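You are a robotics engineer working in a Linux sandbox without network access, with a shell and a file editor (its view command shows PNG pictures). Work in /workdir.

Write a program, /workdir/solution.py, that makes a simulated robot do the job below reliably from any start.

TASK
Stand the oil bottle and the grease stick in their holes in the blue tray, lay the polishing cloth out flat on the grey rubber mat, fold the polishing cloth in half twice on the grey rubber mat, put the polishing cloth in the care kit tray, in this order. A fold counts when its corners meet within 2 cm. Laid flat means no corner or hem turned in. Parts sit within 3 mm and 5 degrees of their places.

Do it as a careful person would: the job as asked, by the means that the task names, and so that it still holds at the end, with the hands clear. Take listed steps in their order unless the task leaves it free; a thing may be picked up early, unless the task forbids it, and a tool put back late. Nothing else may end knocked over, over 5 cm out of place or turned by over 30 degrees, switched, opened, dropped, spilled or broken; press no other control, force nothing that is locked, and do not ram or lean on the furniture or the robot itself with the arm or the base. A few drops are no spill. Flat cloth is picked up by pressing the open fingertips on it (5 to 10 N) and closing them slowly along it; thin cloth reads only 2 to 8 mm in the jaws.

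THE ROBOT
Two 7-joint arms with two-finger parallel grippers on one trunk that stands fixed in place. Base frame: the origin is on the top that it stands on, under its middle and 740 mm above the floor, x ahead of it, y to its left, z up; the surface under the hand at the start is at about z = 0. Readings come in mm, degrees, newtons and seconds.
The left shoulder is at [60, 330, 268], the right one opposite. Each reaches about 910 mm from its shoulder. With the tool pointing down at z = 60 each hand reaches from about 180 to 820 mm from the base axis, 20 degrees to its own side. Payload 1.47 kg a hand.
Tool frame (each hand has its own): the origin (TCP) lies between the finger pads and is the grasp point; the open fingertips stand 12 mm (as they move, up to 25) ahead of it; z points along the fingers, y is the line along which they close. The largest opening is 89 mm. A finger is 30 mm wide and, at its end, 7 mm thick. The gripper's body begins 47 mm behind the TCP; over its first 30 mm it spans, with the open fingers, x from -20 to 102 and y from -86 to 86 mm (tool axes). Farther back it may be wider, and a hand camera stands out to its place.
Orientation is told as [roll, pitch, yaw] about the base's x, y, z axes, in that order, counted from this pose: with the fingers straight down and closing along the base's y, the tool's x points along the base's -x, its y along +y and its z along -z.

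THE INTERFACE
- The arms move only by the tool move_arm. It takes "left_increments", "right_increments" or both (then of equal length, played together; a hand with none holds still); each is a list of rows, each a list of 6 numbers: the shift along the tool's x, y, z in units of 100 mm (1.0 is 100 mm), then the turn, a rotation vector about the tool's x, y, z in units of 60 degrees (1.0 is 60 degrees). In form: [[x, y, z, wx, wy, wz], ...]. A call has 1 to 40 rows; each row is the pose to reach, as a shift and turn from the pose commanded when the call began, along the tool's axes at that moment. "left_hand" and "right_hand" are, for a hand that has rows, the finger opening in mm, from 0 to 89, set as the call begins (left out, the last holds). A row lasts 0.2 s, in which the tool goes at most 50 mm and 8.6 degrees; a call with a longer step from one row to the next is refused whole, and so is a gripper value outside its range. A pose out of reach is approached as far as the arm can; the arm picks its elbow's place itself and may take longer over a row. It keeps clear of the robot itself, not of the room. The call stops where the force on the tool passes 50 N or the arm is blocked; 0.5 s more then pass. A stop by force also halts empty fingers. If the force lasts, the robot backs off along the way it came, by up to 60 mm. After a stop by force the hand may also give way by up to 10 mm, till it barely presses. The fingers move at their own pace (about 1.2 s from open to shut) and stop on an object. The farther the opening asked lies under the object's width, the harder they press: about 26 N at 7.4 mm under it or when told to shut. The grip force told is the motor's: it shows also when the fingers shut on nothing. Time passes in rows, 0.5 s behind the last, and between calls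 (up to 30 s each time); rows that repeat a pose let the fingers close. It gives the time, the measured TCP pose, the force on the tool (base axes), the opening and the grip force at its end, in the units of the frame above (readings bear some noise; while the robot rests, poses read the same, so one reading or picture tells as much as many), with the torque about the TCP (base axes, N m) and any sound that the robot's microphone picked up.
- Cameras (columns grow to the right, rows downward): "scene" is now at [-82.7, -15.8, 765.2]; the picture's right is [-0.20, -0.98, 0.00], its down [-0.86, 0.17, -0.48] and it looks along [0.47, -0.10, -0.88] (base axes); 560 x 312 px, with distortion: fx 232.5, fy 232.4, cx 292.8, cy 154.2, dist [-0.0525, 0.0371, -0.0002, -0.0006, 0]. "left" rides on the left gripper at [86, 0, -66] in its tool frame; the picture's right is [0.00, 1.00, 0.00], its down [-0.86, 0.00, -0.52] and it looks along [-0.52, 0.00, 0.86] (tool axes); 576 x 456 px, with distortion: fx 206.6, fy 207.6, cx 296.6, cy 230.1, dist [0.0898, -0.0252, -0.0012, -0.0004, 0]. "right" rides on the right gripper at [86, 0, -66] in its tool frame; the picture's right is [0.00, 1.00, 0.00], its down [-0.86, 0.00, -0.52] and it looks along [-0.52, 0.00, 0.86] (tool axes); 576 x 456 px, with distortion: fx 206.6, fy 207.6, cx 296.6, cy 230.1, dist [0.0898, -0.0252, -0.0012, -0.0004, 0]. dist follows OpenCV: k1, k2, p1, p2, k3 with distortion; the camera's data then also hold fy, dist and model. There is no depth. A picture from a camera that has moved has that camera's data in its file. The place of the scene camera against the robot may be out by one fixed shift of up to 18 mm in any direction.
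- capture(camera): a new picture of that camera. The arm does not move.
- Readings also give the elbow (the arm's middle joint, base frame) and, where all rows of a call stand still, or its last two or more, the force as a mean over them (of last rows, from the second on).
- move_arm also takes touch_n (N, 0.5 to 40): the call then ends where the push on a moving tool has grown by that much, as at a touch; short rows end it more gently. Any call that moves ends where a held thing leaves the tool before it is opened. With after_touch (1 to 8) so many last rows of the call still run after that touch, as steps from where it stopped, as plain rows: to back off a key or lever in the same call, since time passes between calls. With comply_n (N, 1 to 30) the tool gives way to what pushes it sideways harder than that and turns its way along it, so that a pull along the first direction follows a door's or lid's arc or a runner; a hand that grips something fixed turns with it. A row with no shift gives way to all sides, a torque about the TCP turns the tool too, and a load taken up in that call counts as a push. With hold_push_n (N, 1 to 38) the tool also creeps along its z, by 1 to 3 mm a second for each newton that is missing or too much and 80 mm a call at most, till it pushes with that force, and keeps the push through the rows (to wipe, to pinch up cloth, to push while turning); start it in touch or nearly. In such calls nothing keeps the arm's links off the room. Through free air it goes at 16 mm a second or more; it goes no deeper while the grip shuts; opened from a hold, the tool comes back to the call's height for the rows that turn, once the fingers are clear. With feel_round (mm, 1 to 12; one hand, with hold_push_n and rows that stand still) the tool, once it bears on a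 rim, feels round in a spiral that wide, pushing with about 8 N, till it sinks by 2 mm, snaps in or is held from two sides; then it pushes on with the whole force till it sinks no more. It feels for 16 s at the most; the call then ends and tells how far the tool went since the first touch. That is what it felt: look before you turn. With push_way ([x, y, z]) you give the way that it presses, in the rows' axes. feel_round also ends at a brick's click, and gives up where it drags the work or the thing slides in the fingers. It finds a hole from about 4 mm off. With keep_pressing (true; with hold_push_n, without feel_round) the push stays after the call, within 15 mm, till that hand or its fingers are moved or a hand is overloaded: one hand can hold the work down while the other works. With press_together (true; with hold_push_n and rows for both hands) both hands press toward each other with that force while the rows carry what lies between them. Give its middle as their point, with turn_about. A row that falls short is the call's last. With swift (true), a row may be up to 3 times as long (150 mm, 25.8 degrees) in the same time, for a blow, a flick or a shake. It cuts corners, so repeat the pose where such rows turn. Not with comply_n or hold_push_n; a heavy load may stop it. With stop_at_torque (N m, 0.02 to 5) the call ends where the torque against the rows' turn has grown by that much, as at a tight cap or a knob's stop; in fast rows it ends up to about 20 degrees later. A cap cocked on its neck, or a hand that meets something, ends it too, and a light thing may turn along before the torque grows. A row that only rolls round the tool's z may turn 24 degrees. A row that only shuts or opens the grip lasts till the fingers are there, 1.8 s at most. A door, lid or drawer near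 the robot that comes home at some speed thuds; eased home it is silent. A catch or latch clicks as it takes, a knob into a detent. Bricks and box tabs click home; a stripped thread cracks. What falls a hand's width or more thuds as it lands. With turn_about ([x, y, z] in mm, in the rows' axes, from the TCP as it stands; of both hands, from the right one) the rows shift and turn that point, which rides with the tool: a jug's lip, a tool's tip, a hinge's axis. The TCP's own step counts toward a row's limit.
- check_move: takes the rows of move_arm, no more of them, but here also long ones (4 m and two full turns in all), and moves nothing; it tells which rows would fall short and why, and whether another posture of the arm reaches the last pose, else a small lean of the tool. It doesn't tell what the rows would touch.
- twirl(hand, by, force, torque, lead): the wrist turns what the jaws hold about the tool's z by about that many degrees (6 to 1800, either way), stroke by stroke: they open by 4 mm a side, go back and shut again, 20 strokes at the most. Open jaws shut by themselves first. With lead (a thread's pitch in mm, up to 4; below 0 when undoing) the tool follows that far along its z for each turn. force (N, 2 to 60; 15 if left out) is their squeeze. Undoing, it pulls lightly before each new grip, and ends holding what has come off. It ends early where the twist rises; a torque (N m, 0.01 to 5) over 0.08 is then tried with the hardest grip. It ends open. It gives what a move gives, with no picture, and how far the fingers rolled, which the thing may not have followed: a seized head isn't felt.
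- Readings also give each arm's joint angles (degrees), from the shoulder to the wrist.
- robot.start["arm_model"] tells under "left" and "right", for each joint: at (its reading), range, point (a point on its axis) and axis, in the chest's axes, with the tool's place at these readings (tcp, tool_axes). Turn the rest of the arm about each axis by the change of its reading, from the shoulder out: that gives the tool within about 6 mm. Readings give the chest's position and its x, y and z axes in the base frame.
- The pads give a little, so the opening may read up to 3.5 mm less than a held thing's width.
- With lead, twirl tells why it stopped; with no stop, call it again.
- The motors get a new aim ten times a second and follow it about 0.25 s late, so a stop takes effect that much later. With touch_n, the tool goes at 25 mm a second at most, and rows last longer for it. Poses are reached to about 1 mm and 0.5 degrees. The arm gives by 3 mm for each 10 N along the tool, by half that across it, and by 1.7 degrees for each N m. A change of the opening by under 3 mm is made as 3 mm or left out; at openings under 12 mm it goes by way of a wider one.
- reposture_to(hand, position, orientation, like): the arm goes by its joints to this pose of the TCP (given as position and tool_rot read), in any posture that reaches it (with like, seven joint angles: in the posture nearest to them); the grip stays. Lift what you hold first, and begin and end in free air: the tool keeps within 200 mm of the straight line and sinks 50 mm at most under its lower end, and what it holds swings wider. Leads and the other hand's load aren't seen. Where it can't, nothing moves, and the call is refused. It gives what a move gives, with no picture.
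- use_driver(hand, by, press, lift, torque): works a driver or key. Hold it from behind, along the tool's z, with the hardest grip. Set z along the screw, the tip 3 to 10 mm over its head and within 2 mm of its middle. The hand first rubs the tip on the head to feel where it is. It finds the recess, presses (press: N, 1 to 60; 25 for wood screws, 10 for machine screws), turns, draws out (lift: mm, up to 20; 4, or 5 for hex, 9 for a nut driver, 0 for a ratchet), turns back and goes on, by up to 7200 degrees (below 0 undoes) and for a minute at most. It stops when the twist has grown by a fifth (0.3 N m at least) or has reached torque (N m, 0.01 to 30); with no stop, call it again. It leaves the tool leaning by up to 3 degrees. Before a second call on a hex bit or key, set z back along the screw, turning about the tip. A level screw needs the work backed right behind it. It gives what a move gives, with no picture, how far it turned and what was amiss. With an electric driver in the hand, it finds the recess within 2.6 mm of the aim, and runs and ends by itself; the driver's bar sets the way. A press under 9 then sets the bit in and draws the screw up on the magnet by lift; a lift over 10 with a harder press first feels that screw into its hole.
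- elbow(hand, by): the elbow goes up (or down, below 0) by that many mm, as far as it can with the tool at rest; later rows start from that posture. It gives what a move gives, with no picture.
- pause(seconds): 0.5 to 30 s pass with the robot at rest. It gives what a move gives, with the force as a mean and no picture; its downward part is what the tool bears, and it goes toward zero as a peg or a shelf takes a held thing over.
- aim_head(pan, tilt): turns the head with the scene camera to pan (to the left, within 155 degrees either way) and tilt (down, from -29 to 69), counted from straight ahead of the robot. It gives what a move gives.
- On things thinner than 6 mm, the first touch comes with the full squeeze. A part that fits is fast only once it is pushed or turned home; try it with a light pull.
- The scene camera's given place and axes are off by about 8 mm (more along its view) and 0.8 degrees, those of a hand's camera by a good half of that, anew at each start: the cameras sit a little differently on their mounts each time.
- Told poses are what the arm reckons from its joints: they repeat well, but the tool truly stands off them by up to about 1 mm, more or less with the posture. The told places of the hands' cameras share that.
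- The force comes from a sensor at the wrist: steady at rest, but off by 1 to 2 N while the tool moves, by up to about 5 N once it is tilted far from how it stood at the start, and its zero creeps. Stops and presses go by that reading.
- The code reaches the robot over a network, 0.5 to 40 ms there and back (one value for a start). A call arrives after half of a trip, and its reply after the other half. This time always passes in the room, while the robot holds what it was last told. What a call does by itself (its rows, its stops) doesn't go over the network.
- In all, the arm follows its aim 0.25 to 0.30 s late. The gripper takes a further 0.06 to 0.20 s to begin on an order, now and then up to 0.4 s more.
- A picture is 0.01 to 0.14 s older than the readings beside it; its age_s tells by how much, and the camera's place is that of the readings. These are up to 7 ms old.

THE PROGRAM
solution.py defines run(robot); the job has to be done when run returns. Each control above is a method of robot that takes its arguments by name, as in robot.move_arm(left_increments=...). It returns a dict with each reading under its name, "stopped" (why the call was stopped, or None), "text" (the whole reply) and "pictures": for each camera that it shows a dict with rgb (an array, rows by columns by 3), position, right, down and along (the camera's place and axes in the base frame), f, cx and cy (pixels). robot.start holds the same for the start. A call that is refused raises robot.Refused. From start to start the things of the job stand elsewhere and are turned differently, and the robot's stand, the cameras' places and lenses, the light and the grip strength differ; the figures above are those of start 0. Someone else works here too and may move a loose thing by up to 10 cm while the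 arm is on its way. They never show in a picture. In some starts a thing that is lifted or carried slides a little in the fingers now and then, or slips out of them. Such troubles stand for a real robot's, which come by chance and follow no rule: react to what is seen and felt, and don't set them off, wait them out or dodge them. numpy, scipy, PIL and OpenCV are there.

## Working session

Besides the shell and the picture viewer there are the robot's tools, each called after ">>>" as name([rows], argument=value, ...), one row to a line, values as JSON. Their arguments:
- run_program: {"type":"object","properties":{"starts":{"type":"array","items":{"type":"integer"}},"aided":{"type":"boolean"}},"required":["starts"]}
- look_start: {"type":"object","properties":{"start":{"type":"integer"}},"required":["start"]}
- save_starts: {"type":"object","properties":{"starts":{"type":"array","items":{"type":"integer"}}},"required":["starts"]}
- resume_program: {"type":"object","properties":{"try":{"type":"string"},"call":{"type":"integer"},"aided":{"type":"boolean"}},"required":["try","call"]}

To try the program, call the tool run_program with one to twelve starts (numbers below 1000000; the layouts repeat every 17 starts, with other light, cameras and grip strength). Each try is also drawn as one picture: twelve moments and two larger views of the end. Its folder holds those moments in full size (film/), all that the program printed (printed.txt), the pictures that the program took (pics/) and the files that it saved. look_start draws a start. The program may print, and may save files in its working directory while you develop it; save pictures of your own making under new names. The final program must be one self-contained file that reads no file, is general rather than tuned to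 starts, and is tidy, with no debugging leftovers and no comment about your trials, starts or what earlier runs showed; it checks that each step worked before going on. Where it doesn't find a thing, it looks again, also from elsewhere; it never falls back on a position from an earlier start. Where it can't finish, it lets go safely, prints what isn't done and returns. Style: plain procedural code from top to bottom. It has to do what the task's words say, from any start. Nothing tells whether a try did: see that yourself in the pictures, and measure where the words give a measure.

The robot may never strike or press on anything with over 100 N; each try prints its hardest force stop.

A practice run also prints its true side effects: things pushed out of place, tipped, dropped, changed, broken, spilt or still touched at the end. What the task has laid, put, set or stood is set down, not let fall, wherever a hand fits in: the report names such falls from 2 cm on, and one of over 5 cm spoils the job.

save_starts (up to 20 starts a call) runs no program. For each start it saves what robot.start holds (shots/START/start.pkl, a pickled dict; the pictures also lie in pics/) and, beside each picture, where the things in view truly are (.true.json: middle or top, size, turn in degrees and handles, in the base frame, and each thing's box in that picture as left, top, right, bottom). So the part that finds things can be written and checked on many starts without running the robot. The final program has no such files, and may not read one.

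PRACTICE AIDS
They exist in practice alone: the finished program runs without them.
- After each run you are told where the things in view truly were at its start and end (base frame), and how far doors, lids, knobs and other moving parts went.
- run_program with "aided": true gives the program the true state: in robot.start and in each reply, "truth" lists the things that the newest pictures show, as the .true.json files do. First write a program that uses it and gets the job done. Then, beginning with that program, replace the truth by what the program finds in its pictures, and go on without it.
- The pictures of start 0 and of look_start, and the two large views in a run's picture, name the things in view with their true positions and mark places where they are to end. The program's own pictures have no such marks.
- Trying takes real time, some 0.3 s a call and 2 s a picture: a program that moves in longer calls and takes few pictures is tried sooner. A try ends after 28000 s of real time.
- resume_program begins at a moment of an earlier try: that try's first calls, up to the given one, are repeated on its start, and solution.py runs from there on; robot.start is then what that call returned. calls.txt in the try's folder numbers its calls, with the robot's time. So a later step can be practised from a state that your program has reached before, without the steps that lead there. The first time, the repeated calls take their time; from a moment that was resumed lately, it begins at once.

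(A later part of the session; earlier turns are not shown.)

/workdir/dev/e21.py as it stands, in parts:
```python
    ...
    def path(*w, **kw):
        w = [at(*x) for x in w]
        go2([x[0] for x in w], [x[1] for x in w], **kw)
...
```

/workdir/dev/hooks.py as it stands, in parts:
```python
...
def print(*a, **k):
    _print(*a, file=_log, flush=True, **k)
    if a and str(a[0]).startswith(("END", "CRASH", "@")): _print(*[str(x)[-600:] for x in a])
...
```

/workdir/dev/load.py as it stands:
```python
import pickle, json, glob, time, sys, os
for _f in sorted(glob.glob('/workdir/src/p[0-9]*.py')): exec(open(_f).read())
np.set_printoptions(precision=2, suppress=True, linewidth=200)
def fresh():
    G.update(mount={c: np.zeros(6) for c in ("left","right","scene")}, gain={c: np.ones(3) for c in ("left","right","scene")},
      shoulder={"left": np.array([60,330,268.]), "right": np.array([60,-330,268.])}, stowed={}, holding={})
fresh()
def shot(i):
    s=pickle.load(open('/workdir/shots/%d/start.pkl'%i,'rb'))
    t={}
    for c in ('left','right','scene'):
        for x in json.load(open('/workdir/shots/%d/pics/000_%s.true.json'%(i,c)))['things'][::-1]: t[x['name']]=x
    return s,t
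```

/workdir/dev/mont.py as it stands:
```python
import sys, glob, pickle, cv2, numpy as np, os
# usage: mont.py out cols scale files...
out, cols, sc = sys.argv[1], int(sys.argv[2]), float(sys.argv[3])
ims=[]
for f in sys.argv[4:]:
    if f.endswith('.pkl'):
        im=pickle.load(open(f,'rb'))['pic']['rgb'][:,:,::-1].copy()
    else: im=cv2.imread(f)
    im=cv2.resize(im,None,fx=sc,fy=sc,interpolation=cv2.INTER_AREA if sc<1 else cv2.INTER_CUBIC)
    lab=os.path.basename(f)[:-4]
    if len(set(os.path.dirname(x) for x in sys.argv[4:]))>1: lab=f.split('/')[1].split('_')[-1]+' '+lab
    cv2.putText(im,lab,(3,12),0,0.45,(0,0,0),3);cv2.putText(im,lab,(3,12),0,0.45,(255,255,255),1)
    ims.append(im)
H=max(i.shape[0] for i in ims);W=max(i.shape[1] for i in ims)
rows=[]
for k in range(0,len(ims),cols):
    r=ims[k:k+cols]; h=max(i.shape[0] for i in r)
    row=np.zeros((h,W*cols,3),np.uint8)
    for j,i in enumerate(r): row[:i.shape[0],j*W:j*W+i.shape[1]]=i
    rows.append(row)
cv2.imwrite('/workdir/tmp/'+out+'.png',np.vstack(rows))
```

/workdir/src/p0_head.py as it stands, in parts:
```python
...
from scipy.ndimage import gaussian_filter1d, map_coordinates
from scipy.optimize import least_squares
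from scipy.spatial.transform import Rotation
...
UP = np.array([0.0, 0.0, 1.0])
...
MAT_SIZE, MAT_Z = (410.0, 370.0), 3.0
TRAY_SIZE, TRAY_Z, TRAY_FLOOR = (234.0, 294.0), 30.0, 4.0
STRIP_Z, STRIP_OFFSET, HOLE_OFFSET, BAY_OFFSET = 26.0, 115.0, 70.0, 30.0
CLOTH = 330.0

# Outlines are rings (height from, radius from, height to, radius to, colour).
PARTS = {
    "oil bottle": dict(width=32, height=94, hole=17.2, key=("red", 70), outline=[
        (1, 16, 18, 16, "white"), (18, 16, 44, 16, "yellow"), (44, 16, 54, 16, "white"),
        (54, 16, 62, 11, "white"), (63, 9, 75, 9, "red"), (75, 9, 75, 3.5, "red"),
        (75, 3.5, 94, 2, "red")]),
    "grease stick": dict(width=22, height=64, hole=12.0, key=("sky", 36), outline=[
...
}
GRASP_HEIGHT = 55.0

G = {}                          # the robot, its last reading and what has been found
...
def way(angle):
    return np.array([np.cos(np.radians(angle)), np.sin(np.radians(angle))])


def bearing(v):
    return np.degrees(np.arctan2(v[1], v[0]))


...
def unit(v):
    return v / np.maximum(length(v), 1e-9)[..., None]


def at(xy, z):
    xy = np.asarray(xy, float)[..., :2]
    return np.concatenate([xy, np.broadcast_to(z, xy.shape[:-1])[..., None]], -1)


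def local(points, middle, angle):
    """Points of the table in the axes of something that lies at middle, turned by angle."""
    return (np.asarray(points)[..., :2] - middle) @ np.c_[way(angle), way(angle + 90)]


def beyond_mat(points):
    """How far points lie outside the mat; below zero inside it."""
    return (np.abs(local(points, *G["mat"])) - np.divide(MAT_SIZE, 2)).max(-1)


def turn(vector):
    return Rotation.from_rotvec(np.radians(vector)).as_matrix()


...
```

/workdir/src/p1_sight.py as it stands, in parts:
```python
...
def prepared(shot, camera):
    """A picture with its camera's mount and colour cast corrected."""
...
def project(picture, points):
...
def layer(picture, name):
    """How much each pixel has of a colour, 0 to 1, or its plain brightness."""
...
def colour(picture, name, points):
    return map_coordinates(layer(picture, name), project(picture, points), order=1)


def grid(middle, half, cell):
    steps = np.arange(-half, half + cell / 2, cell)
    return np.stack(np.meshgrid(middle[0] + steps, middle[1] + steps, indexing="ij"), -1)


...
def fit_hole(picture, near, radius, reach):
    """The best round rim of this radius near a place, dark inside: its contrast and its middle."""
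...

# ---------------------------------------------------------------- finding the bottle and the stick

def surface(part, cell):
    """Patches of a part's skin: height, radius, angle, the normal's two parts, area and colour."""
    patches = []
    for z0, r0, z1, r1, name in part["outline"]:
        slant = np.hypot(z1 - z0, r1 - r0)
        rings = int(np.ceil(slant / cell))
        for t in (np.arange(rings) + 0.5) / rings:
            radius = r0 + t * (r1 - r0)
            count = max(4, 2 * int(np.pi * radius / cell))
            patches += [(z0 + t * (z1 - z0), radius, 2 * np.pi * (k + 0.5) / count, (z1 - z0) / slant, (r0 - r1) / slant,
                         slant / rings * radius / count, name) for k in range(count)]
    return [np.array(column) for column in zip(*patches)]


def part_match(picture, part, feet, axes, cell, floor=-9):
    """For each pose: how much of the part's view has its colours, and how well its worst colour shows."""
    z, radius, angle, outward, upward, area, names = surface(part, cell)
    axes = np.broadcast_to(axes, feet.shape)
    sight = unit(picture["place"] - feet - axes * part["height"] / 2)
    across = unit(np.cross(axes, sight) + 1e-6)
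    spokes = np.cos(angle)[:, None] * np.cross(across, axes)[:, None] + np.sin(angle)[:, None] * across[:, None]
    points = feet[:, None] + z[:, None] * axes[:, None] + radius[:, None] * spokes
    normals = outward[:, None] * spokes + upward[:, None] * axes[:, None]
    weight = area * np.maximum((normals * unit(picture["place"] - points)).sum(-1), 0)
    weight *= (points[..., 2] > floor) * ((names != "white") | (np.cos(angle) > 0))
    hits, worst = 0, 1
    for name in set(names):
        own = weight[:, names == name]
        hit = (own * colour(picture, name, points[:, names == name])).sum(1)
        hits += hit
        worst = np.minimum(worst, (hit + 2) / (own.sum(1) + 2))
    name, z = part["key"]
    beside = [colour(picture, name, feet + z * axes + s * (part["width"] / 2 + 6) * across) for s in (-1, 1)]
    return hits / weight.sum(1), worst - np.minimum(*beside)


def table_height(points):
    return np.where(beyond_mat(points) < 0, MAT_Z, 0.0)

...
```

View /workdir/tmp/a.png

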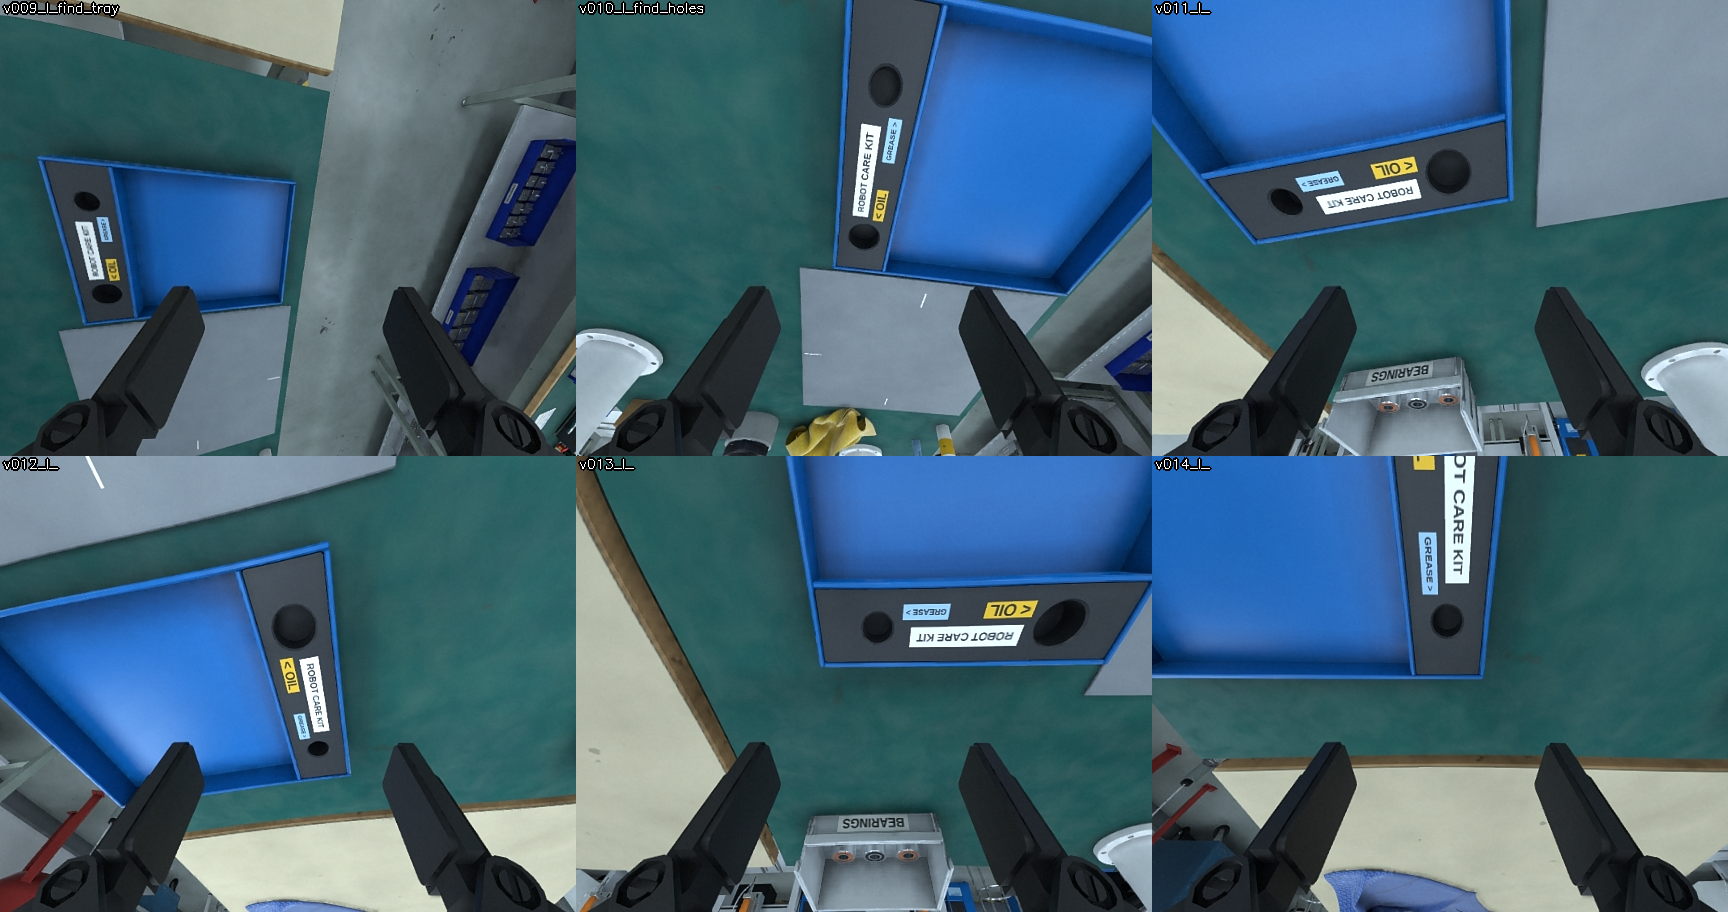

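```bash
cd /workdir; cat > tmp/t2.py <<'E'
exec(open('/workdir/dev/load.py').read())
for run in ('1','3','12'):
    fs=sorted(glob.glob('runs/037_start%s/v*.pkl'%run))
    ds=[pickle.load(open(f,'rb')) for f in fs]
    last=ds[-1]; G.update(last['G']); T=last['all']['care kit tray']
    print(run,T,G['tray'],G['mount']['left'])
    ang=G['tray'][1]; 
    ang=round(ang/45)*45
    for f,d in zip(fs,ds):
        if d['cam']!='left' or 'mat' in f: continue
        pic=prepared(d['pic'],'left')
        for n in PARTS:
            near=np.array(T['centre'][:2])-115*way(ang)+G['hole end'][n]*70*way(ang+90)
            out=[]
            for z in (24,26,28,30):
                globals()['STRIP_Z']=z
                c,m=fit_hole(pic,near,PARTS[n]['hole'],6)
                out.append("%.2f %s"%(c,local(m,np.array(T['centre'][:2]),ang)))
            print(os.path.basename(f)[:8],n[:3],'cam',local(pic['place'],near,ang).round(),pic['place'][2].round(),*out)
E
python3 tmp/t2.py
```

```text
1 {'name': 'care kit tray', 'centre': [675.0, 244.0, 15.0], 'size': [234.0, 294.0, 30.0], 'yaw': 45.0, 'tilt': 0, 'foot_top_z': [0.0, 30.0]} (array([677.9, 246.4]), -45.0) [-1.45 -1.47  9.69  0.13  0.4  -0.05]
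v009_l_f oil cam [168. 227.] 350.0 0.69 [-116.06  -68.23] 0.68 [-115.    -66.82] 0.66 [-113.94  -65.4 ] 0.65 [-113.06  -64.17]
v009_l_f gre cam [168.  87.] 350.0 0.77 [-115.88   68.06] 0.76 [-114.82   68.41] 0.76 [-113.76   69.12] 0.75 [-112.7    69.82]
v010_l_f oil cam [ -9. 128.] 222.0 0.73 [-114.82  -70.18] 0.72 [-114.82  -68.76] 0.71 [-115.    -67.53] 0.69 [-115.18  -66.29]
v010_l_f gre cam [ -9. -12.] 222.0 0.73 [-115.35   68.23] 0.73 [-115.35   68.23] 0.73 [-115.35   68.23] 0.73 [-115.18   68.06]
v011_l_. oil cam [47. -4.] 192.0 0.74 [-115.   -65.4] 0.74 [-114.47  -65.58] 0.73 [-113.94  -65.76] 0.71 [-113.23  -65.76]
v011_l_. gre cam [  47. -144.] 192.0 0.77 [-115.     73.18] 0.76 [-114.65   71.41] 0.75 [-114.29   69.65] 0.74 [-113.59   67.88]
v012_l_. oil cam [ -6. -41.] 192.0 0.74 [-111.64  -65.93] 0.73 [-111.82  -66.46] 0.73 [-111.99  -66.99] 0.71 [-111.99  -67.7 ]
v012_l_. gre cam [  -6. -181.] 192.0 0.77 [-111.64   74.07] 0.76 [-111.82   71.77] 0.75 [-111.82   69.65] 0.73 [-111.99   67.7 ]
v013_l_. oil cam [ 46. 145.] 192.0 0.76 [-115.35  -69.29] 0.75 [-114.82  -67.35] 0.74 [-114.29  -65.76] 0.72 [-113.76  -63.81]
v013_l_. gre cam [46.  5.] 192.0 0.75 [-115.71   70.71] 0.75 [-115.18   70.53] 0.75 [-114.65   70.71] 0.74 [-114.12   70.88]
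v014_l_. oil cam [ 2. 99.] 192.0 0.00 [-115.    -80.61] 0.00 [-115.    -80.61] 0.00 [-115.    -80.61] 0.00 [-115.    -80.61]
v014_l_. gre cam [  2. -41.] 192.0 0.76 [-112.7    70.18] 0.76 [-112.53   70.  ] 0.76 [-112.53   69.65] 0.76 [-112.53   68.94]
3 {'name': 'care kit tray', 'centre': [305.0, 550.0, 15.0], 'size': [234.0, 294.0, 30.0], 'yaw': 90.0, 'tilt': 0, 'foot_top_z': [0.0, 30.0]} (array([304.4, 550.5]), 0.0) [-0.85 -1.94  0.46 -0.1   0.29  0.27]
v009_l_f oil cam [257. 179.] 349.0 0.60 [-118.5  -69. ] 0.59 [-117.    -67.75] 0.58 [-115.25  -66.75] 0.58 [-113.75  -65.5 ]
v009_l_f gre cam [257.  39.] 349.0 0.69 [-117.5    68.25] 0.68 [-116.    68.5] 0.68 [-114.5    68.75] 0.67 [-112.75   69.  ]
v010_l_f oil cam [ 24. 130.] 223.0 0.67 [-115.25  -69.75] 0.66 [-115.   -68.5] 0.64 [-114.75  -67.25] 0.63 [-114.5  -66. ]
v010_l_f gre cam [ 24. -10.] 223.0 0.74 [-114.5    67.75] 0.74 [-114.25   67.5 ] 0.73 [-114.    67.5] 0.72 [-113.75   67.5 ]
v011_l_. oil cam [61. 18.] 186.0 0.71 [-114.5  -69. ] 0.69 [-113.75  -68.75] 0.67 [-113.   -68.5] 0.65 [-112.25  -68.25]
v011_l_. gre cam [  61. -122.] 186.0 0.77 [-114.    68.5] 0.76 [-113.25   67.  ] 0.75 [-112.75   65.5 ] 0.73 [-112.   64.]
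v012_l_. oil cam [  4. -45.] 204.0 0.71 [-115.25  -69.5 ] 0.70 [-115.25  -70.  ] 0.68 [-115.25  -70.5 ] 0.67 [-115.    -70.75]
v012_l_. gre cam [   4. -185.] 204.0 0.71 [-114.5   69.5] 0.70 [-114.5    67.75] 0.68 [-114.5    65.75] 0.67 [-114.5    63.75]
v013_l_. oil cam [ 49. 155.] 200.0 0.70 [-115.    -70.75] 0.68 [-114.5  -69. ] 0.66 [-114.    -67.25] 0.63 [-113.5   -65.75]
v013_l_. gre cam [49. 15.] 200.0 0.73 [-114.25   67.25] 0.73 [-113.75   67.5 ] 0.72 [-113.25   67.75] 0.71 [-112.75   67.75]
v014_l_. oil cam [14. 92.] 201.0 0.00 [-122.5  -77.5] 0.00 [-122.5  -77.5] 0.00 [-122.5  -77.5] 0.00 [-122.5  -77.5]
v014_l_. gre cam [ 14. -48.] 201.0 0.74 [-115.     66.75] 0.73 [-114.75   66.25] 0.73 [-114.75   65.5 ] 0.72 [-114.5   65. ]
12 {'name': 'care kit tray', 'centre': [746.0, 244.0, 15.0], 'size': [234.0, 294.0, 30.0], 'yaw': 45.0, 'tilt': 0, 'foot_top_z': [0.0, 30.0]} (array([744.4, 244. ]), -44.0) [ 6.01  2.95 -4.85 -0.46 -0.57 -0.25]
v009_l_f oil cam [161. 197.] 368.0 0.72 [-116.59  -72.3 ] 0.71 [-115.71  -71.06] 0.70 [-114.65  -70.  ] 0.69 [-113.76  -68.76]
v009_l_f gre cam [161.  57.] 368.0 0.77 [-116.41   65.4 ] 0.77 [-115.71   65.76] 0.77 [-114.65   66.11] 0.77 [-113.76   66.64]
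v010_l_f oil cam [  0. 125.] 238.0 0.71 [-113.76  -70.88] 0.70 [-113.76  -69.82] 0.68 [-113.59  -68.59] 0.67 [-113.59  -67.53]
v010_l_f gre cam [  0. -15.] 238.0 0.75 [-113.94   66.82] 0.75 [-113.94   66.82] 0.75 [-113.76   66.64] 0.74 [-113.94   66.46]
v011_l_. oil cam [ 49. -19.] 206.0 0.72 [-116.41  -69.29] 0.72 [-115.88  -69.47] 0.70 [-115.35  -70.  ] 0.68 [-114.82  -70.18]
v011_l_. gre cam [  49. -159.] 206.0 0.77 [-116.77   69.65] 0.76 [-116.24   67.7 ] 0.75 [-115.71   66.11] 0.74 [-115.35   64.34]
v012_l_. oil cam [-15. -51.] 207.0 0.74 [-115.88  -66.64] 0.73 [-115.88  -67.35] 0.72 [-116.24  -68.06] 0.70 [-116.41  -68.59]
v012_l_. gre cam [ -15. -191.] 207.0 0.75 [-115.88   72.3 ] 0.74 [-116.06   70.  ] 0.72 [-116.24   68.06] 0.71 [-116.41   66.11]
v013_l_. oil cam [ 47. 129.] 207.0 0.74 [-116.06  -72.12] 0.72 [-115.71  -70.71] 0.70 [-115.18  -69.12] 0.67 [-114.65  -67.88]
v013_l_. gre cam [ 47. -11.] 207.0 0.75 [-116.41   65.76] 0.75 [-115.88   65.58] 0.74 [-115.18   65.58] 0.73 [-114.65   65.4 ]
v014_l_. oil cam [-9. 87.] 207.0 0.00 [-115.    -80.61] 0.00 [-115.    -80.61] 0.00 [-115.    -80.61] 0.00 [-115.    -80.61]
v014_l_. gre cam [ -9. -53.] 207.0 0.76 [-116.06   68.94] 0.76 [-116.24   68.41] 0.76 [-116.24   67.7 ] 0.75 [-116.41   67.17]
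```

```bash
cd /workdir; python3 dev/mont.py a 3 1 runs/037_start1/v01[5-9]* runs/037_start1/v020* runs/037_start12/v01[5-7]*
```

```text
(no output)
```

View /workdir/tmp/a.png

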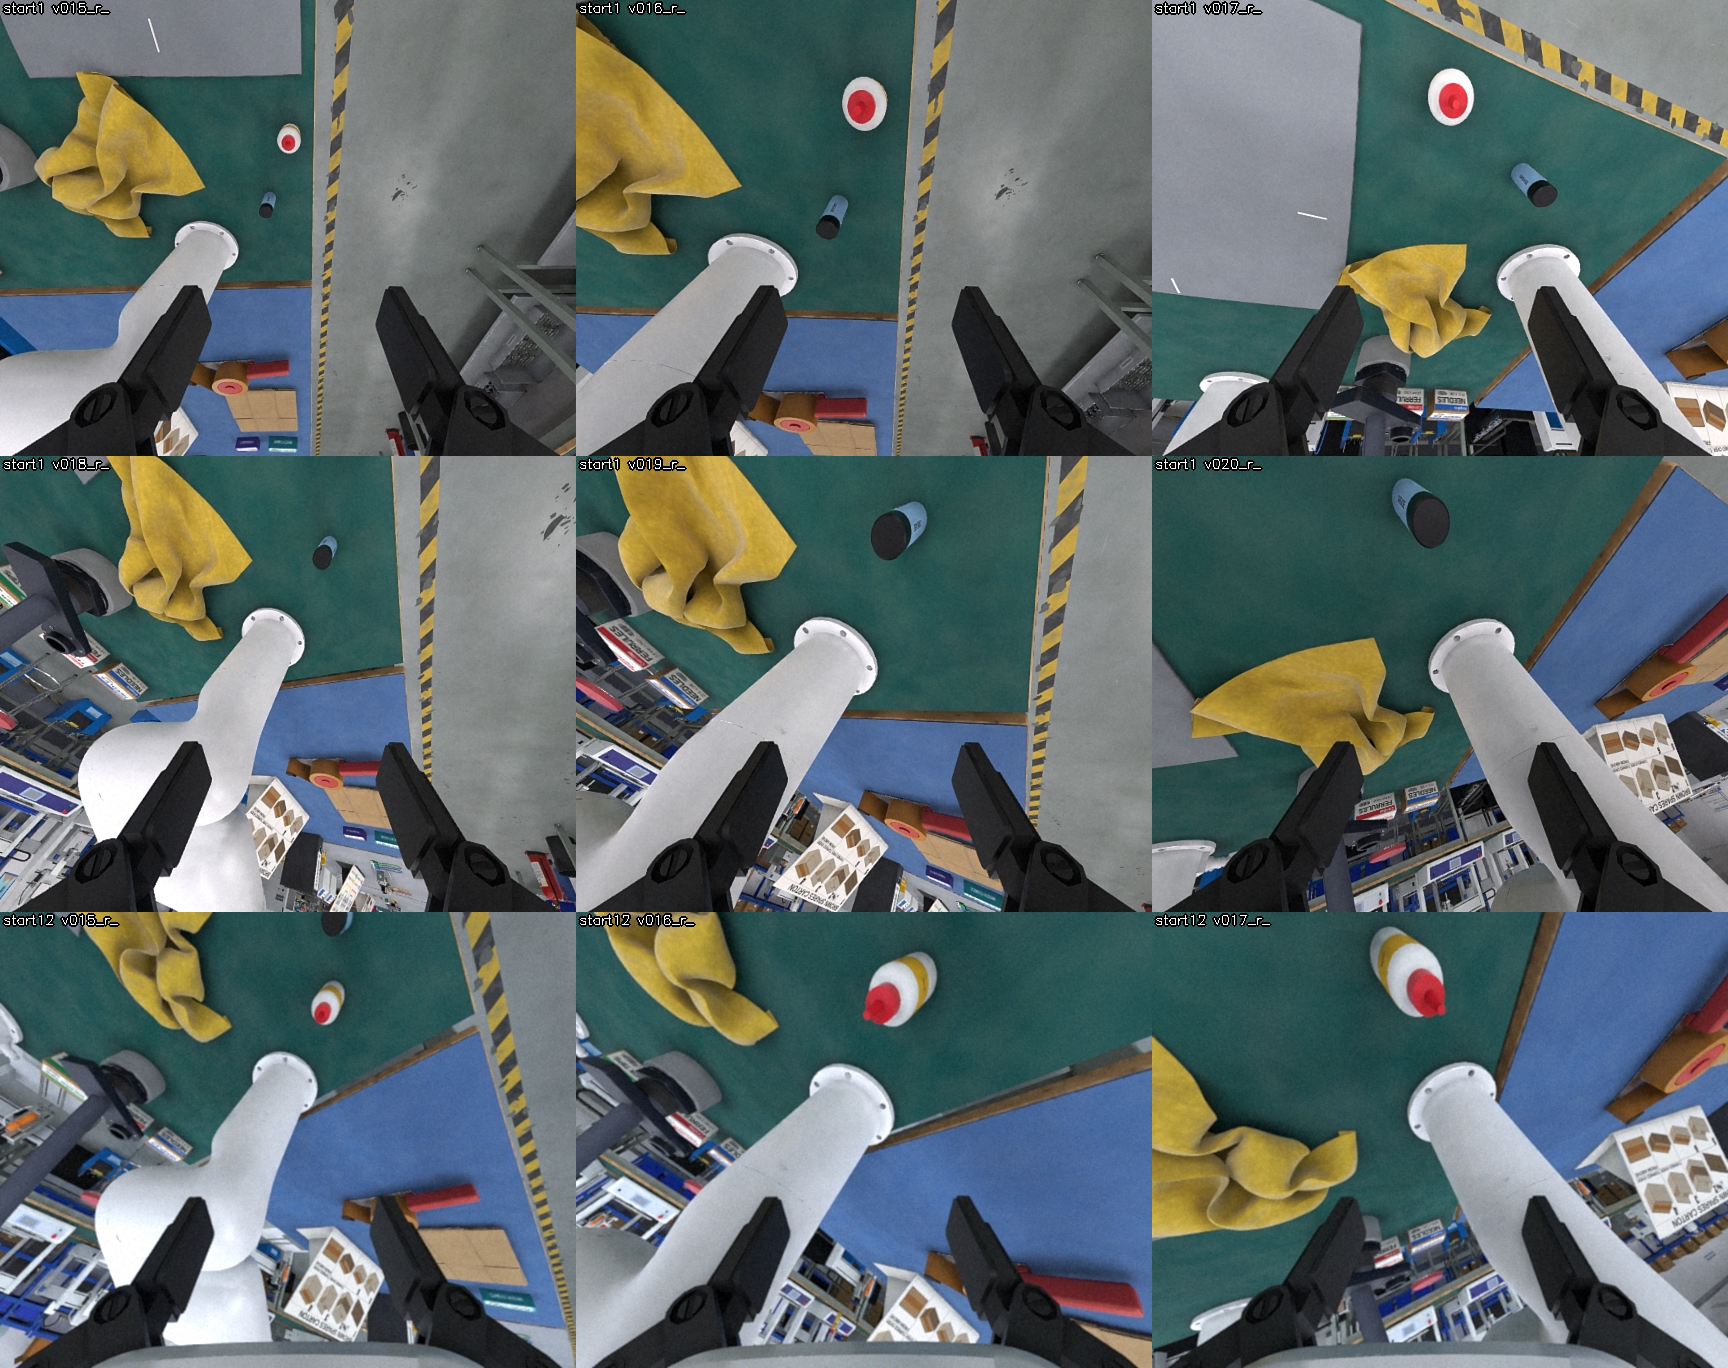

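```bash
cd /workdir; python3 - <<'E'
s=open('src/p1_sight.py').read()
i=s.index('# ---------------------------------------------------------------- finding the bottle and the stick')
s=s[:i]+'''# ---------------------------------------------------------------- finding the bottle and the stick

def ground_height(points):
    height = np.where(beyond_mat(points) < 0, MAT_Z, 0.0)
    if G["tray"]:
        on_strip = local(points, *G["tray"])[..., 0] < -STRIP_OFFSET + 30
        height = np.where(beyond_tray(points) < 0, np.where(on_strip, STRIP_Z, TRAY_FLOOR), height)
    return height


def part_match(picture, part, foot, axis, lowest=0):
    """Draw the part over the picture: how well its colours agree, and how much table shows round it."""
    across = unit(np.cross(axis, (0.1, 0.2, 1.0)))
    spokes = way(np.arange(0, 360, 15)).T @ [across, np.cross(axis, across)]
    level = (picture["place"] - foot) @ axis
    rings = sorted((ring for ring in part["outline"] if ring[2] > lowest), key=lambda ring: -abs(ring[0] + ring[2] - 2 * level))
    hulls = project(picture, np.array([np.r_[foot + max(z0, lowest) * axis + r0 * spokes, foot + z1 * axis + r1 * spokes]
                                       for z0, r0, z1, r1, _ in rings])).transpose(1, 2, 0)
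    low, high = np.floor(hulls.min((0, 1))).astype(int), np.ceil(hulls.max((0, 1))).astype(int)
    margin = 3 + (high - low).min() // 4
    if (low < 0).any() or (high >= picture["rgb"].shape[:2]).any():
        return 0, 0
    low, high = np.maximum(low - margin, 0), np.minimum(high + margin, picture["rgb"].shape[:2])
    box = np.s_[low[0]:high[0], low[1]:high[1]]
    drawing = np.zeros((*(3 * (high - low)), 3), np.uint8)
    for hull, ring in zip(hulls, rings):
        corners = np.int32(((hull - low)[:, ::-1] * 3 + 1) * 16)
        cv2.fillConvexPoly(drawing, cv2.convexHull(corners), [255 * (c == ring[4]) for c in part["colours"]], shift=4)
    drawing = cv2.GaussianBlur(cv2.resize(drawing, tuple((high - low)[::-1]), interpolation=cv2.INTER_AREA) / 255, (0, 0), 0.7)
    whole = drawing.sum(-1)
    agreement = []
    for k, name in enumerate(part["colours"]):
        drawn, shown = drawing[..., k], layer(picture, name)[box]
        if name in ("white", "black"):
            shown = shown * np.minimum(2 * whole, 1)
        slack = 0.02 * whole.sum()
        agreement.append((2 * (drawn * shown).sum() + slack) / ((drawn ** 2).sum() + (shown ** 2).sum() + slack))
    table = np.maximum(layer(picture, "green")[box], layer(picture, "grey")[box])
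    return np.prod(agreement) ** (1 / len(agreement)), (table * (1 - whole)).sum() / (1 - whole).sum()


def part_pose(part, x):
    """A foot and an axis: of a part standing at x, y, or lying there toward a third number's bearing."""
    if len(x) == 2:
        return at(x, ground_height(x)), UP
    axis = at(way(x[2]), 0)
    return at(x[:2], ground_height(x[:2]) + part["width"] / 2) - part["key height"] * axis, axis


def refined(picture, part, x):
    def mismatch(x):
        return -part_match(picture, part, *part_pose(part, x))[0]
    simplex = np.vstack([x, x + np.diag([3, 3, 8][:len(x)])])
    return minimize(mismatch, x, method="Nelder-Mead", options=dict(initial_simplex=simplex, xatol=0.1, fatol=0.01)).x


def fit_part(picture, name, near, reach):
    """A part standing or lying near a place, as its quality of match, its foot and its axis."""
    part = PARTS[name]
    best = (0, None, None)
    for lying in (False, True):
        spots = grid(near, reach, 3)
        height = part["width"] / 2 if lying else part["key height"]
        mask = colour(picture, part["colours"][0], at(spots, ground_height(spots) + height)) > 0.5
        _, _, stats, middles = cv2.connectedComponentsWithStats(np.uint8(mask))
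        for middle in middles[(stats[:, 4] > 8) & (stats[:, 4] < 700)]:
            spot = spots[0, 0] + 3 * middle[::-1]
            tries = [np.r_[spot, angle] for angle in range(0, 360, 20)] if lying else [spot]
            x = max(tries, key=lambda x: part_match(picture, part, *part_pose(part, x))[0])
            agreement, table = part_match(picture, part, *part_pose(part, x))
            if agreement > 0.3 and table > 0.3:
                pose = part_pose(part, refined(picture, part, x))
                quality = part_match(picture, part, *pose)[0] - 0.05 * lying
                if quality > best[0]:
                    best = (quality, *pose)
    return best
'''
open('src/p1_sight.py','w').write(s)
s=open('src/p0_head.py').read()
s=s.replace('import least_squares','import least_squares, minimize')
a=s.index('# Outlines are rings'); b=s.index('GRASP_HEIGHT')
s=s[:a]+'''# Outlines are rings (height from, radius from, height to, radius to, colour). The
# first of the colours is the one to search for, and lies about the key height.
PARTS = {
    "oil bottle": {"width": 32, "height": 94, "hole": 17.4, "colours": ("red", "yellow", "white"), "key height": 73, "outline": [
        (0, 16, 18, 16, "white"), (18, 16, 44, 16, "yellow"), (44, 16, 54, 16, "white"),
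        (54, 16, 63, 11, "white"), (63, 9, 75, 9, "red"), (75, 3.5, 94, 2, "red")]},
    "grease stick": {"width": 22, "height": 64, "hole": 12.2, "colours": ("sky", "black"), "key height": 22, "outline": [
        (0, 11, 48, 11, "sky"), (48, 11, 64, 11, "black")]},
}
'''+s[b:]
s=s.replace('STRIP_Z, STRIP_OFFSET, HOLE_OFFSET, BAY_OFFSET = 26.0, 115.0, 70.0, 30.0','STRIP_Z, STRIP_OFFSET, HOLE_OFFSET, BAY_OFFSET = 26.0, 115.0, 68.5, 30.0')
s=s.replace('''def turn(vector):''','''def beyond_tray(points):
    return (np.abs(local(points, *G["tray"])) - np.divide(TRAY_SIZE[::-1], 2)).max(-1)


def turn(vector):''')
open('src/p0_head.py','w').write(s)
E
cat > tmp/t3.py <<'E'
exec(open('/workdir/dev/load.py').read())
TN={"oil bottle":"rail oil bottle","grease stick":"grease stick"}
for run in ('1','3','12','27'):
    fs=sorted(glob.glob('runs/037_start%s/v*.pkl'%run))
    ds=[pickle.load(open(f,'rb')) for f in fs]
    last=ds[-1]; G.update(last['G'])
    for f,d in zip(fs,ds):
        pic=prepared(d['pic'],d['cam'])
        out=[]
        for n in PARTS:
            t=np.array(last['all'][TN[n]]['centre'],float); T=time.time()
            q,foot,axis=fit_part(pic,n,(400,50),700)
            vis=0<project(pic,t)[0]<pic['rgb'].shape[0] and 0<project(pic,t)[1]<pic['rgb'].shape[1]
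            out.append("%s %s q%.2f %s %s %.1fs"%(n[:3],'V' if vis else '-',q,'' if foot is None else (foot-t)[:2].round(1),'' if foot is None or axis[2] else 'LYING',time.time()-T))
        print(run,os.path.basename(f)[:6],' | '.join(out))
E
python3 tmp/t3.py
```

```text
1 v001_s oil V q0.83 [30.6 -1.4]  0.3s | gre V q0.84 [25.4 -2.5]  0.3s
1 v002_r oil V q0.91 [-3.1 -8.1]  0.2s | gre V q0.77 [2.6 5. ]  0.3s
1 v003_r oil V q0.94 [-0.4 -1.2]  0.2s | gre V q0.93 [-1.7  0.9]  0.2s
1 v004_r oil - q0.00   0.1s | gre - q0.56 [-497.8  529.5]  0.2s
1 v005_l oil - q0.00   0.1s | gre - q0.00   0.1s
1 v006_l oil - q0.00   0.1s | gre - q0.48 [743.1 229.4]  0.3s
1 v007_l oil - q0.31 [-649.9  431.3] LYING 0.2s | gre - q0.62 [-244.8  972. ] LYING 0.5s
1 v008_s oil V q0.84 [30.1 -1.3]  0.2s | gre V q0.85 [24.3 -1.6]  0.2s
1 v009_l oil - q0.00   0.1s | gre - q0.42 [762.9  -7.6] LYING 0.5s
1 v010_l oil V q0.00   0.1s | gre - q0.46 [268.7 548.4] LYING 0.3s
1 v011_l oil - q0.44 [-300.5  951.6] LYING 0.1s | gre - q0.43 [411.9 799.2] LYING 0.6s
1 v012_l oil - q0.00   0.1s | gre - q0.78 [337.7 550.2] LYING 0.4s
1 v013_l oil - q0.00   0.1s | gre - q0.65 [-112.4 1025.4] LYING 0.9s
1 v014_l oil - q0.00   0.1s | gre - q0.33 [468.9 766.4] LYING 0.3s
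1 v015_r oil V q0.80 [-1.1  0.3]  0.1s | gre V q0.90 [-3.6  0. ]  0.2s
1 v016_r oil V q0.95 [0.9 2. ]  0.2s | gre V q0.93 [-3.   0.9]  0.2s
1 v017_r oil V q0.98 [0.2 0.6]  0.2s | gre V q0.93 [-3.6 -0.1]  0.5s
1 v018_r oil - q0.38 [-594.1  308.9] LYING 0.2s | gre V q0.55 [-544.3  172.1] LYING 0.3s
1 v019_r oil - q0.35 [-685.2  408.3] LYING 0.2s | gre V q0.92 [-1.4  1.7]  0.3s
1 v020_r oil - q0.38 [-655.7  493.4] LYING 0.2s | gre V q0.64 [-540.6  170.7] LYING 0.3s
3 v001_s oil V q0.93 [ 42.4 -14. ]  0.2s | gre V q0.74 [ 47.9 -16.5]  0.2s
3 v002_r oil V q0.89 [ -0.5 -10.6]  0.1s | gre V q0.69 [-5.   2.1] LYING 0.2s
3 v003_r oil - q0.34 [146.9 797. ] LYING 0.2s | gre - q0.00   0.1s
3 v004_r oil - q0.00   0.1s | gre - q0.00   0.1s
3 v005_l oil - q0.28 [ 487.4 1084.3] LYING 0.2s | gre - q0.00   0.1s
3 v006_l oil - q0.00   0.1s | gre - q0.00   0.1s
3 v007_l oil V q0.00   0.1s | gre V q0.58 [-716.1  416.6] LYING 0.3s
3 v008_s oil V q0.93 [ 42.5 -14.4]  0.2s | gre V q0.74 [ 47.8 -17.6]  0.2s
3 v009_l oil V q0.84 [ -6.6 -28.8]  0.2s | gre V q0.00   0.1s
3 v010_l oil V q0.00   0.1s | gre V q0.79 [-207.1 -101.9] LYING 0.4s
3 v011_l oil - q0.34 [-694.3   18.9] LYING 0.1s | gre - q0.54 [-716.7  698.2]  0.7s
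3 v012_l oil - q0.00   0.1s | gre - q0.36 [ 22.2 997.8]  0.4s
3 v013_l oil - q0.00   0.1s | gre - q0.80 [-161.7  973.7] LYING 1.0s
3 v014_l oil - q0.00   0.1s | gre - q0.45 [-166.2 1000.7] LYING 0.2s
3 v015_r oil V q0.74 [0.8 0.1]  0.2s | gre V q0.57 [-660.7   31.8] LYING 0.1s
3 v016_r oil V q0.98 [ 0.6 -0.4]  0.2s | gre V q0.92 [ 1.3 -1.1]  0.2s
3 v017_r oil V q0.98 [-1.  -0.5]  0.2s | gre - q0.63 [-680.3   58.9] LYING 0.2s
3 v018_r oil V q0.90 [-1.5  0.1]  0.2s | gre V q0.53 [-673.9   60.6] LYING 0.1s
3 v019_r oil V q0.97 [-1.2  0.9]  0.2s | gre V q0.50 [-710.8 -205.8] LYING 0.1s
3 v020_r oil V q0.96 [-2.9  0.9]  0.2s | gre V q0.45 [-199.8  708.7] LYING 0.2s
12 v001_s oil V q0.88 [ 3.1 -6.9]  0.2s | gre V q0.88 [ 3.3 -5.7]  0.2s
12 v002_r oil V q0.00   0.1s | gre V q0.85 [1.9 1.3] LYING 0.3s
12 v003_r oil - q0.00   0.1s | gre V q0.80 [14.5 24.1] LYING 0.3s
12 v004_r oil V q0.00   0.1s | gre - q0.53 [-542.9  709.9] LYING 0.2s
12 v005_l oil - q0.00   0.1s | gre - q0.00   0.1s
12 v006_l oil - q0.29 [958.3 572.5] LYING 0.1s | gre - q0.39 [666.6 225. ] LYING 0.2s
12 v007_l oil - q0.30 [-441.3  506.9] LYING 0.1s | gre - q0.66 [-545.4  270.6] LYING 0.2s
12 v008_s oil V q0.88 [ 2.3 -6.6]  0.2s | gre V q0.89 [ 3.2 -6.7]  0.2s
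12 v009_l oil - q0.00   0.1s | gre - q0.31 [ 779.3 -237.3] LYING 0.3s
12 v010_l oil - q0.00   0.1s | gre V q0.37 [272.2 648.8] LYING 0.3s
12 v011_l oil - q0.00   0.1s | gre - q0.39 [383.3 777.2] LYING 0.5s
12 v012_l oil - q0.00   0.1s | gre - q0.33 [623.4 559.7] LYING 0.2s
12 v013_l oil - q0.00   0.1s | gre - q0.57 [-155.8  770. ]  0.4s
12 v014_l oil - q0.00   0.1s | gre - q0.34 [460.4 826.9] LYING 0.3s
12 v015_r oil V q0.94 [-0.7  2.1]  0.3s | gre V q0.55 [-358.6  509.1] LYING 0.4s
12 v016_r oil V q0.97 [-0.7  2.1]  0.3s | gre - q0.70 [-289.9  711. ] LYING 0.2s
12 v017_r oil V q0.98 [-1.6  0.5]  0.3s | gre - q0.71 [-564.8  539.4]  0.3s
12 v018_r oil V q0.94 [-2.3  1.5]  0.2s | gre V q0.50 [-550.7  221.6] LYING 0.3s
12 v019_r oil V q0.96 [-2.5  1.5]  0.3s | gre V q0.48 [-587.   356.1]  0.3s
12 v020_r oil V q0.96 [-3.2  0.9]  0.3s | gre V q0.76 [-559.5  262.3]  0.4s
27 v001_s oil V q0.88 [ 7.8 -5.6]  0.1s | gre V q0.90 [ 7.3 -3.8]  0.2s
27 v002_r oil V q0.87 [ -4.4 -10.5]  0.1s | gre V q0.93 [-2.8 -5.8]  0.3s
27 v003_r oil V q0.32 [825.3 280. ] LYING 0.1s | gre V q0.96 [-0.5 -3.4]  0.3s
27 v004_r oil - q0.00   0.1s | gre - q0.00   0.1s
27 v005_l oil - q0.00   0.1s | gre - q0.46 [280.8 571.1] LYING 0.1s
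27 v006_l oil - q0.00   0.1s | gre - q0.53 [322.3 716.4] LYING 0.2s
27 v007_l oil - q0.30 [-517.7  524.6] LYING 0.1s | gre - q0.66 [-548.6  781. ] LYING 0.2s
27 v008_s oil V q0.87 [ 7.8 -5.6]  0.1s | gre V q0.91 [ 6.4 -3.5]  0.2s
27 v009_l oil - q0.00   0.1s | gre - q0.00   0.1s
27 v010_l oil V q0.84 [ -6. -19.]  0.2s | gre V q0.90 [-1.8 -7.1]  0.2s
27 v011_l oil - q0.00   0.1s | gre - q0.00   0.1s
27 v012_l oil V q0.87 [ -2.  -13.1]  0.3s | gre V q0.93 [-1.5 -7.7]  0.2s
27 v013_l oil V q0.85 [ -4.  -25.6]  0.1s | gre V q0.87 [ -0.6 -12.8]  0.2s
27 v014_l oil - q0.00   0.1s | gre - q0.00   0.1s
27 v015_l oil V q0.69 [-12.5 -19.1]  0.2s | gre V q0.87 [-5.6 -8.5]  0.2s
27 v016_l oil - q0.00   0.1s | gre - q0.00   0.1s
```

```bash
cd /workdir; cat > tmp/t4.py <<'E'
exec(open('/workdir/dev/load.py').read())
TN={"oil bottle":"rail oil bottle","grease stick":"grease stick"}
tiles=[]
sel={"oil bottle":[('1','003'),('3','019'),('3','020'),('12','016'),('12','020'),('27','002')],"grease stick":[('1','003'),('1','016'),('1','017'),('1','019'),('3','016'),('27','003')]}
for n in sel:
  for run,v in sel[n]:
    d=pickle.load(open(glob.glob('runs/037_start%s/v%s*.pkl'%(run,v))[0],'rb'))
    last=pickle.load(open(sorted(glob.glob('runs/037_start%s/v*.pkl'%run))[-1],'rb')); G.update(last['G'])
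    pic=prepared(d['pic'],d['cam']); t=np.array(last['all'][TN[n]]['centre'],float)
    q,foot,axis=fit_part(pic,n,t[:2],60)
    c=project(pic,foot+UP*PARTS[n]['height']/2).round().astype(int)
    R=36; im=cv2.copyMakeBorder(np.uint8(np.clip(pic['rgb'],0,255)),R,R,R,R,0)[c[0]:c[0]+2*R,c[1]:c[1]+2*R,::-1]
    k=4; im=cv2.resize(im,None,fx=k,fy=k,interpolation=cv2.INTER_CUBIC); raw=im.copy()
    for z0,r0,z1,r1,_ in PARTS[n]['outline']:
        for z,r in ((z0,r0),(z1,r1)):
            p=project(pic,at(foot[:2]+r*way(np.arange(0,360,10)).T,z)).T
            for a in (p-c+R+0.5)*k: cv2.circle(im,(int(a[1]),int(a[0])),0,(0,255,0),1)
    tiles.append(np.vstack([raw,im]))
cv2.imwrite('tmp/a.png',np.vstack([np.hstack(tiles[:6]),np.hstack(tiles[6:])]))
E
python3 tmp/t4.py
```

```text
(no output)
```

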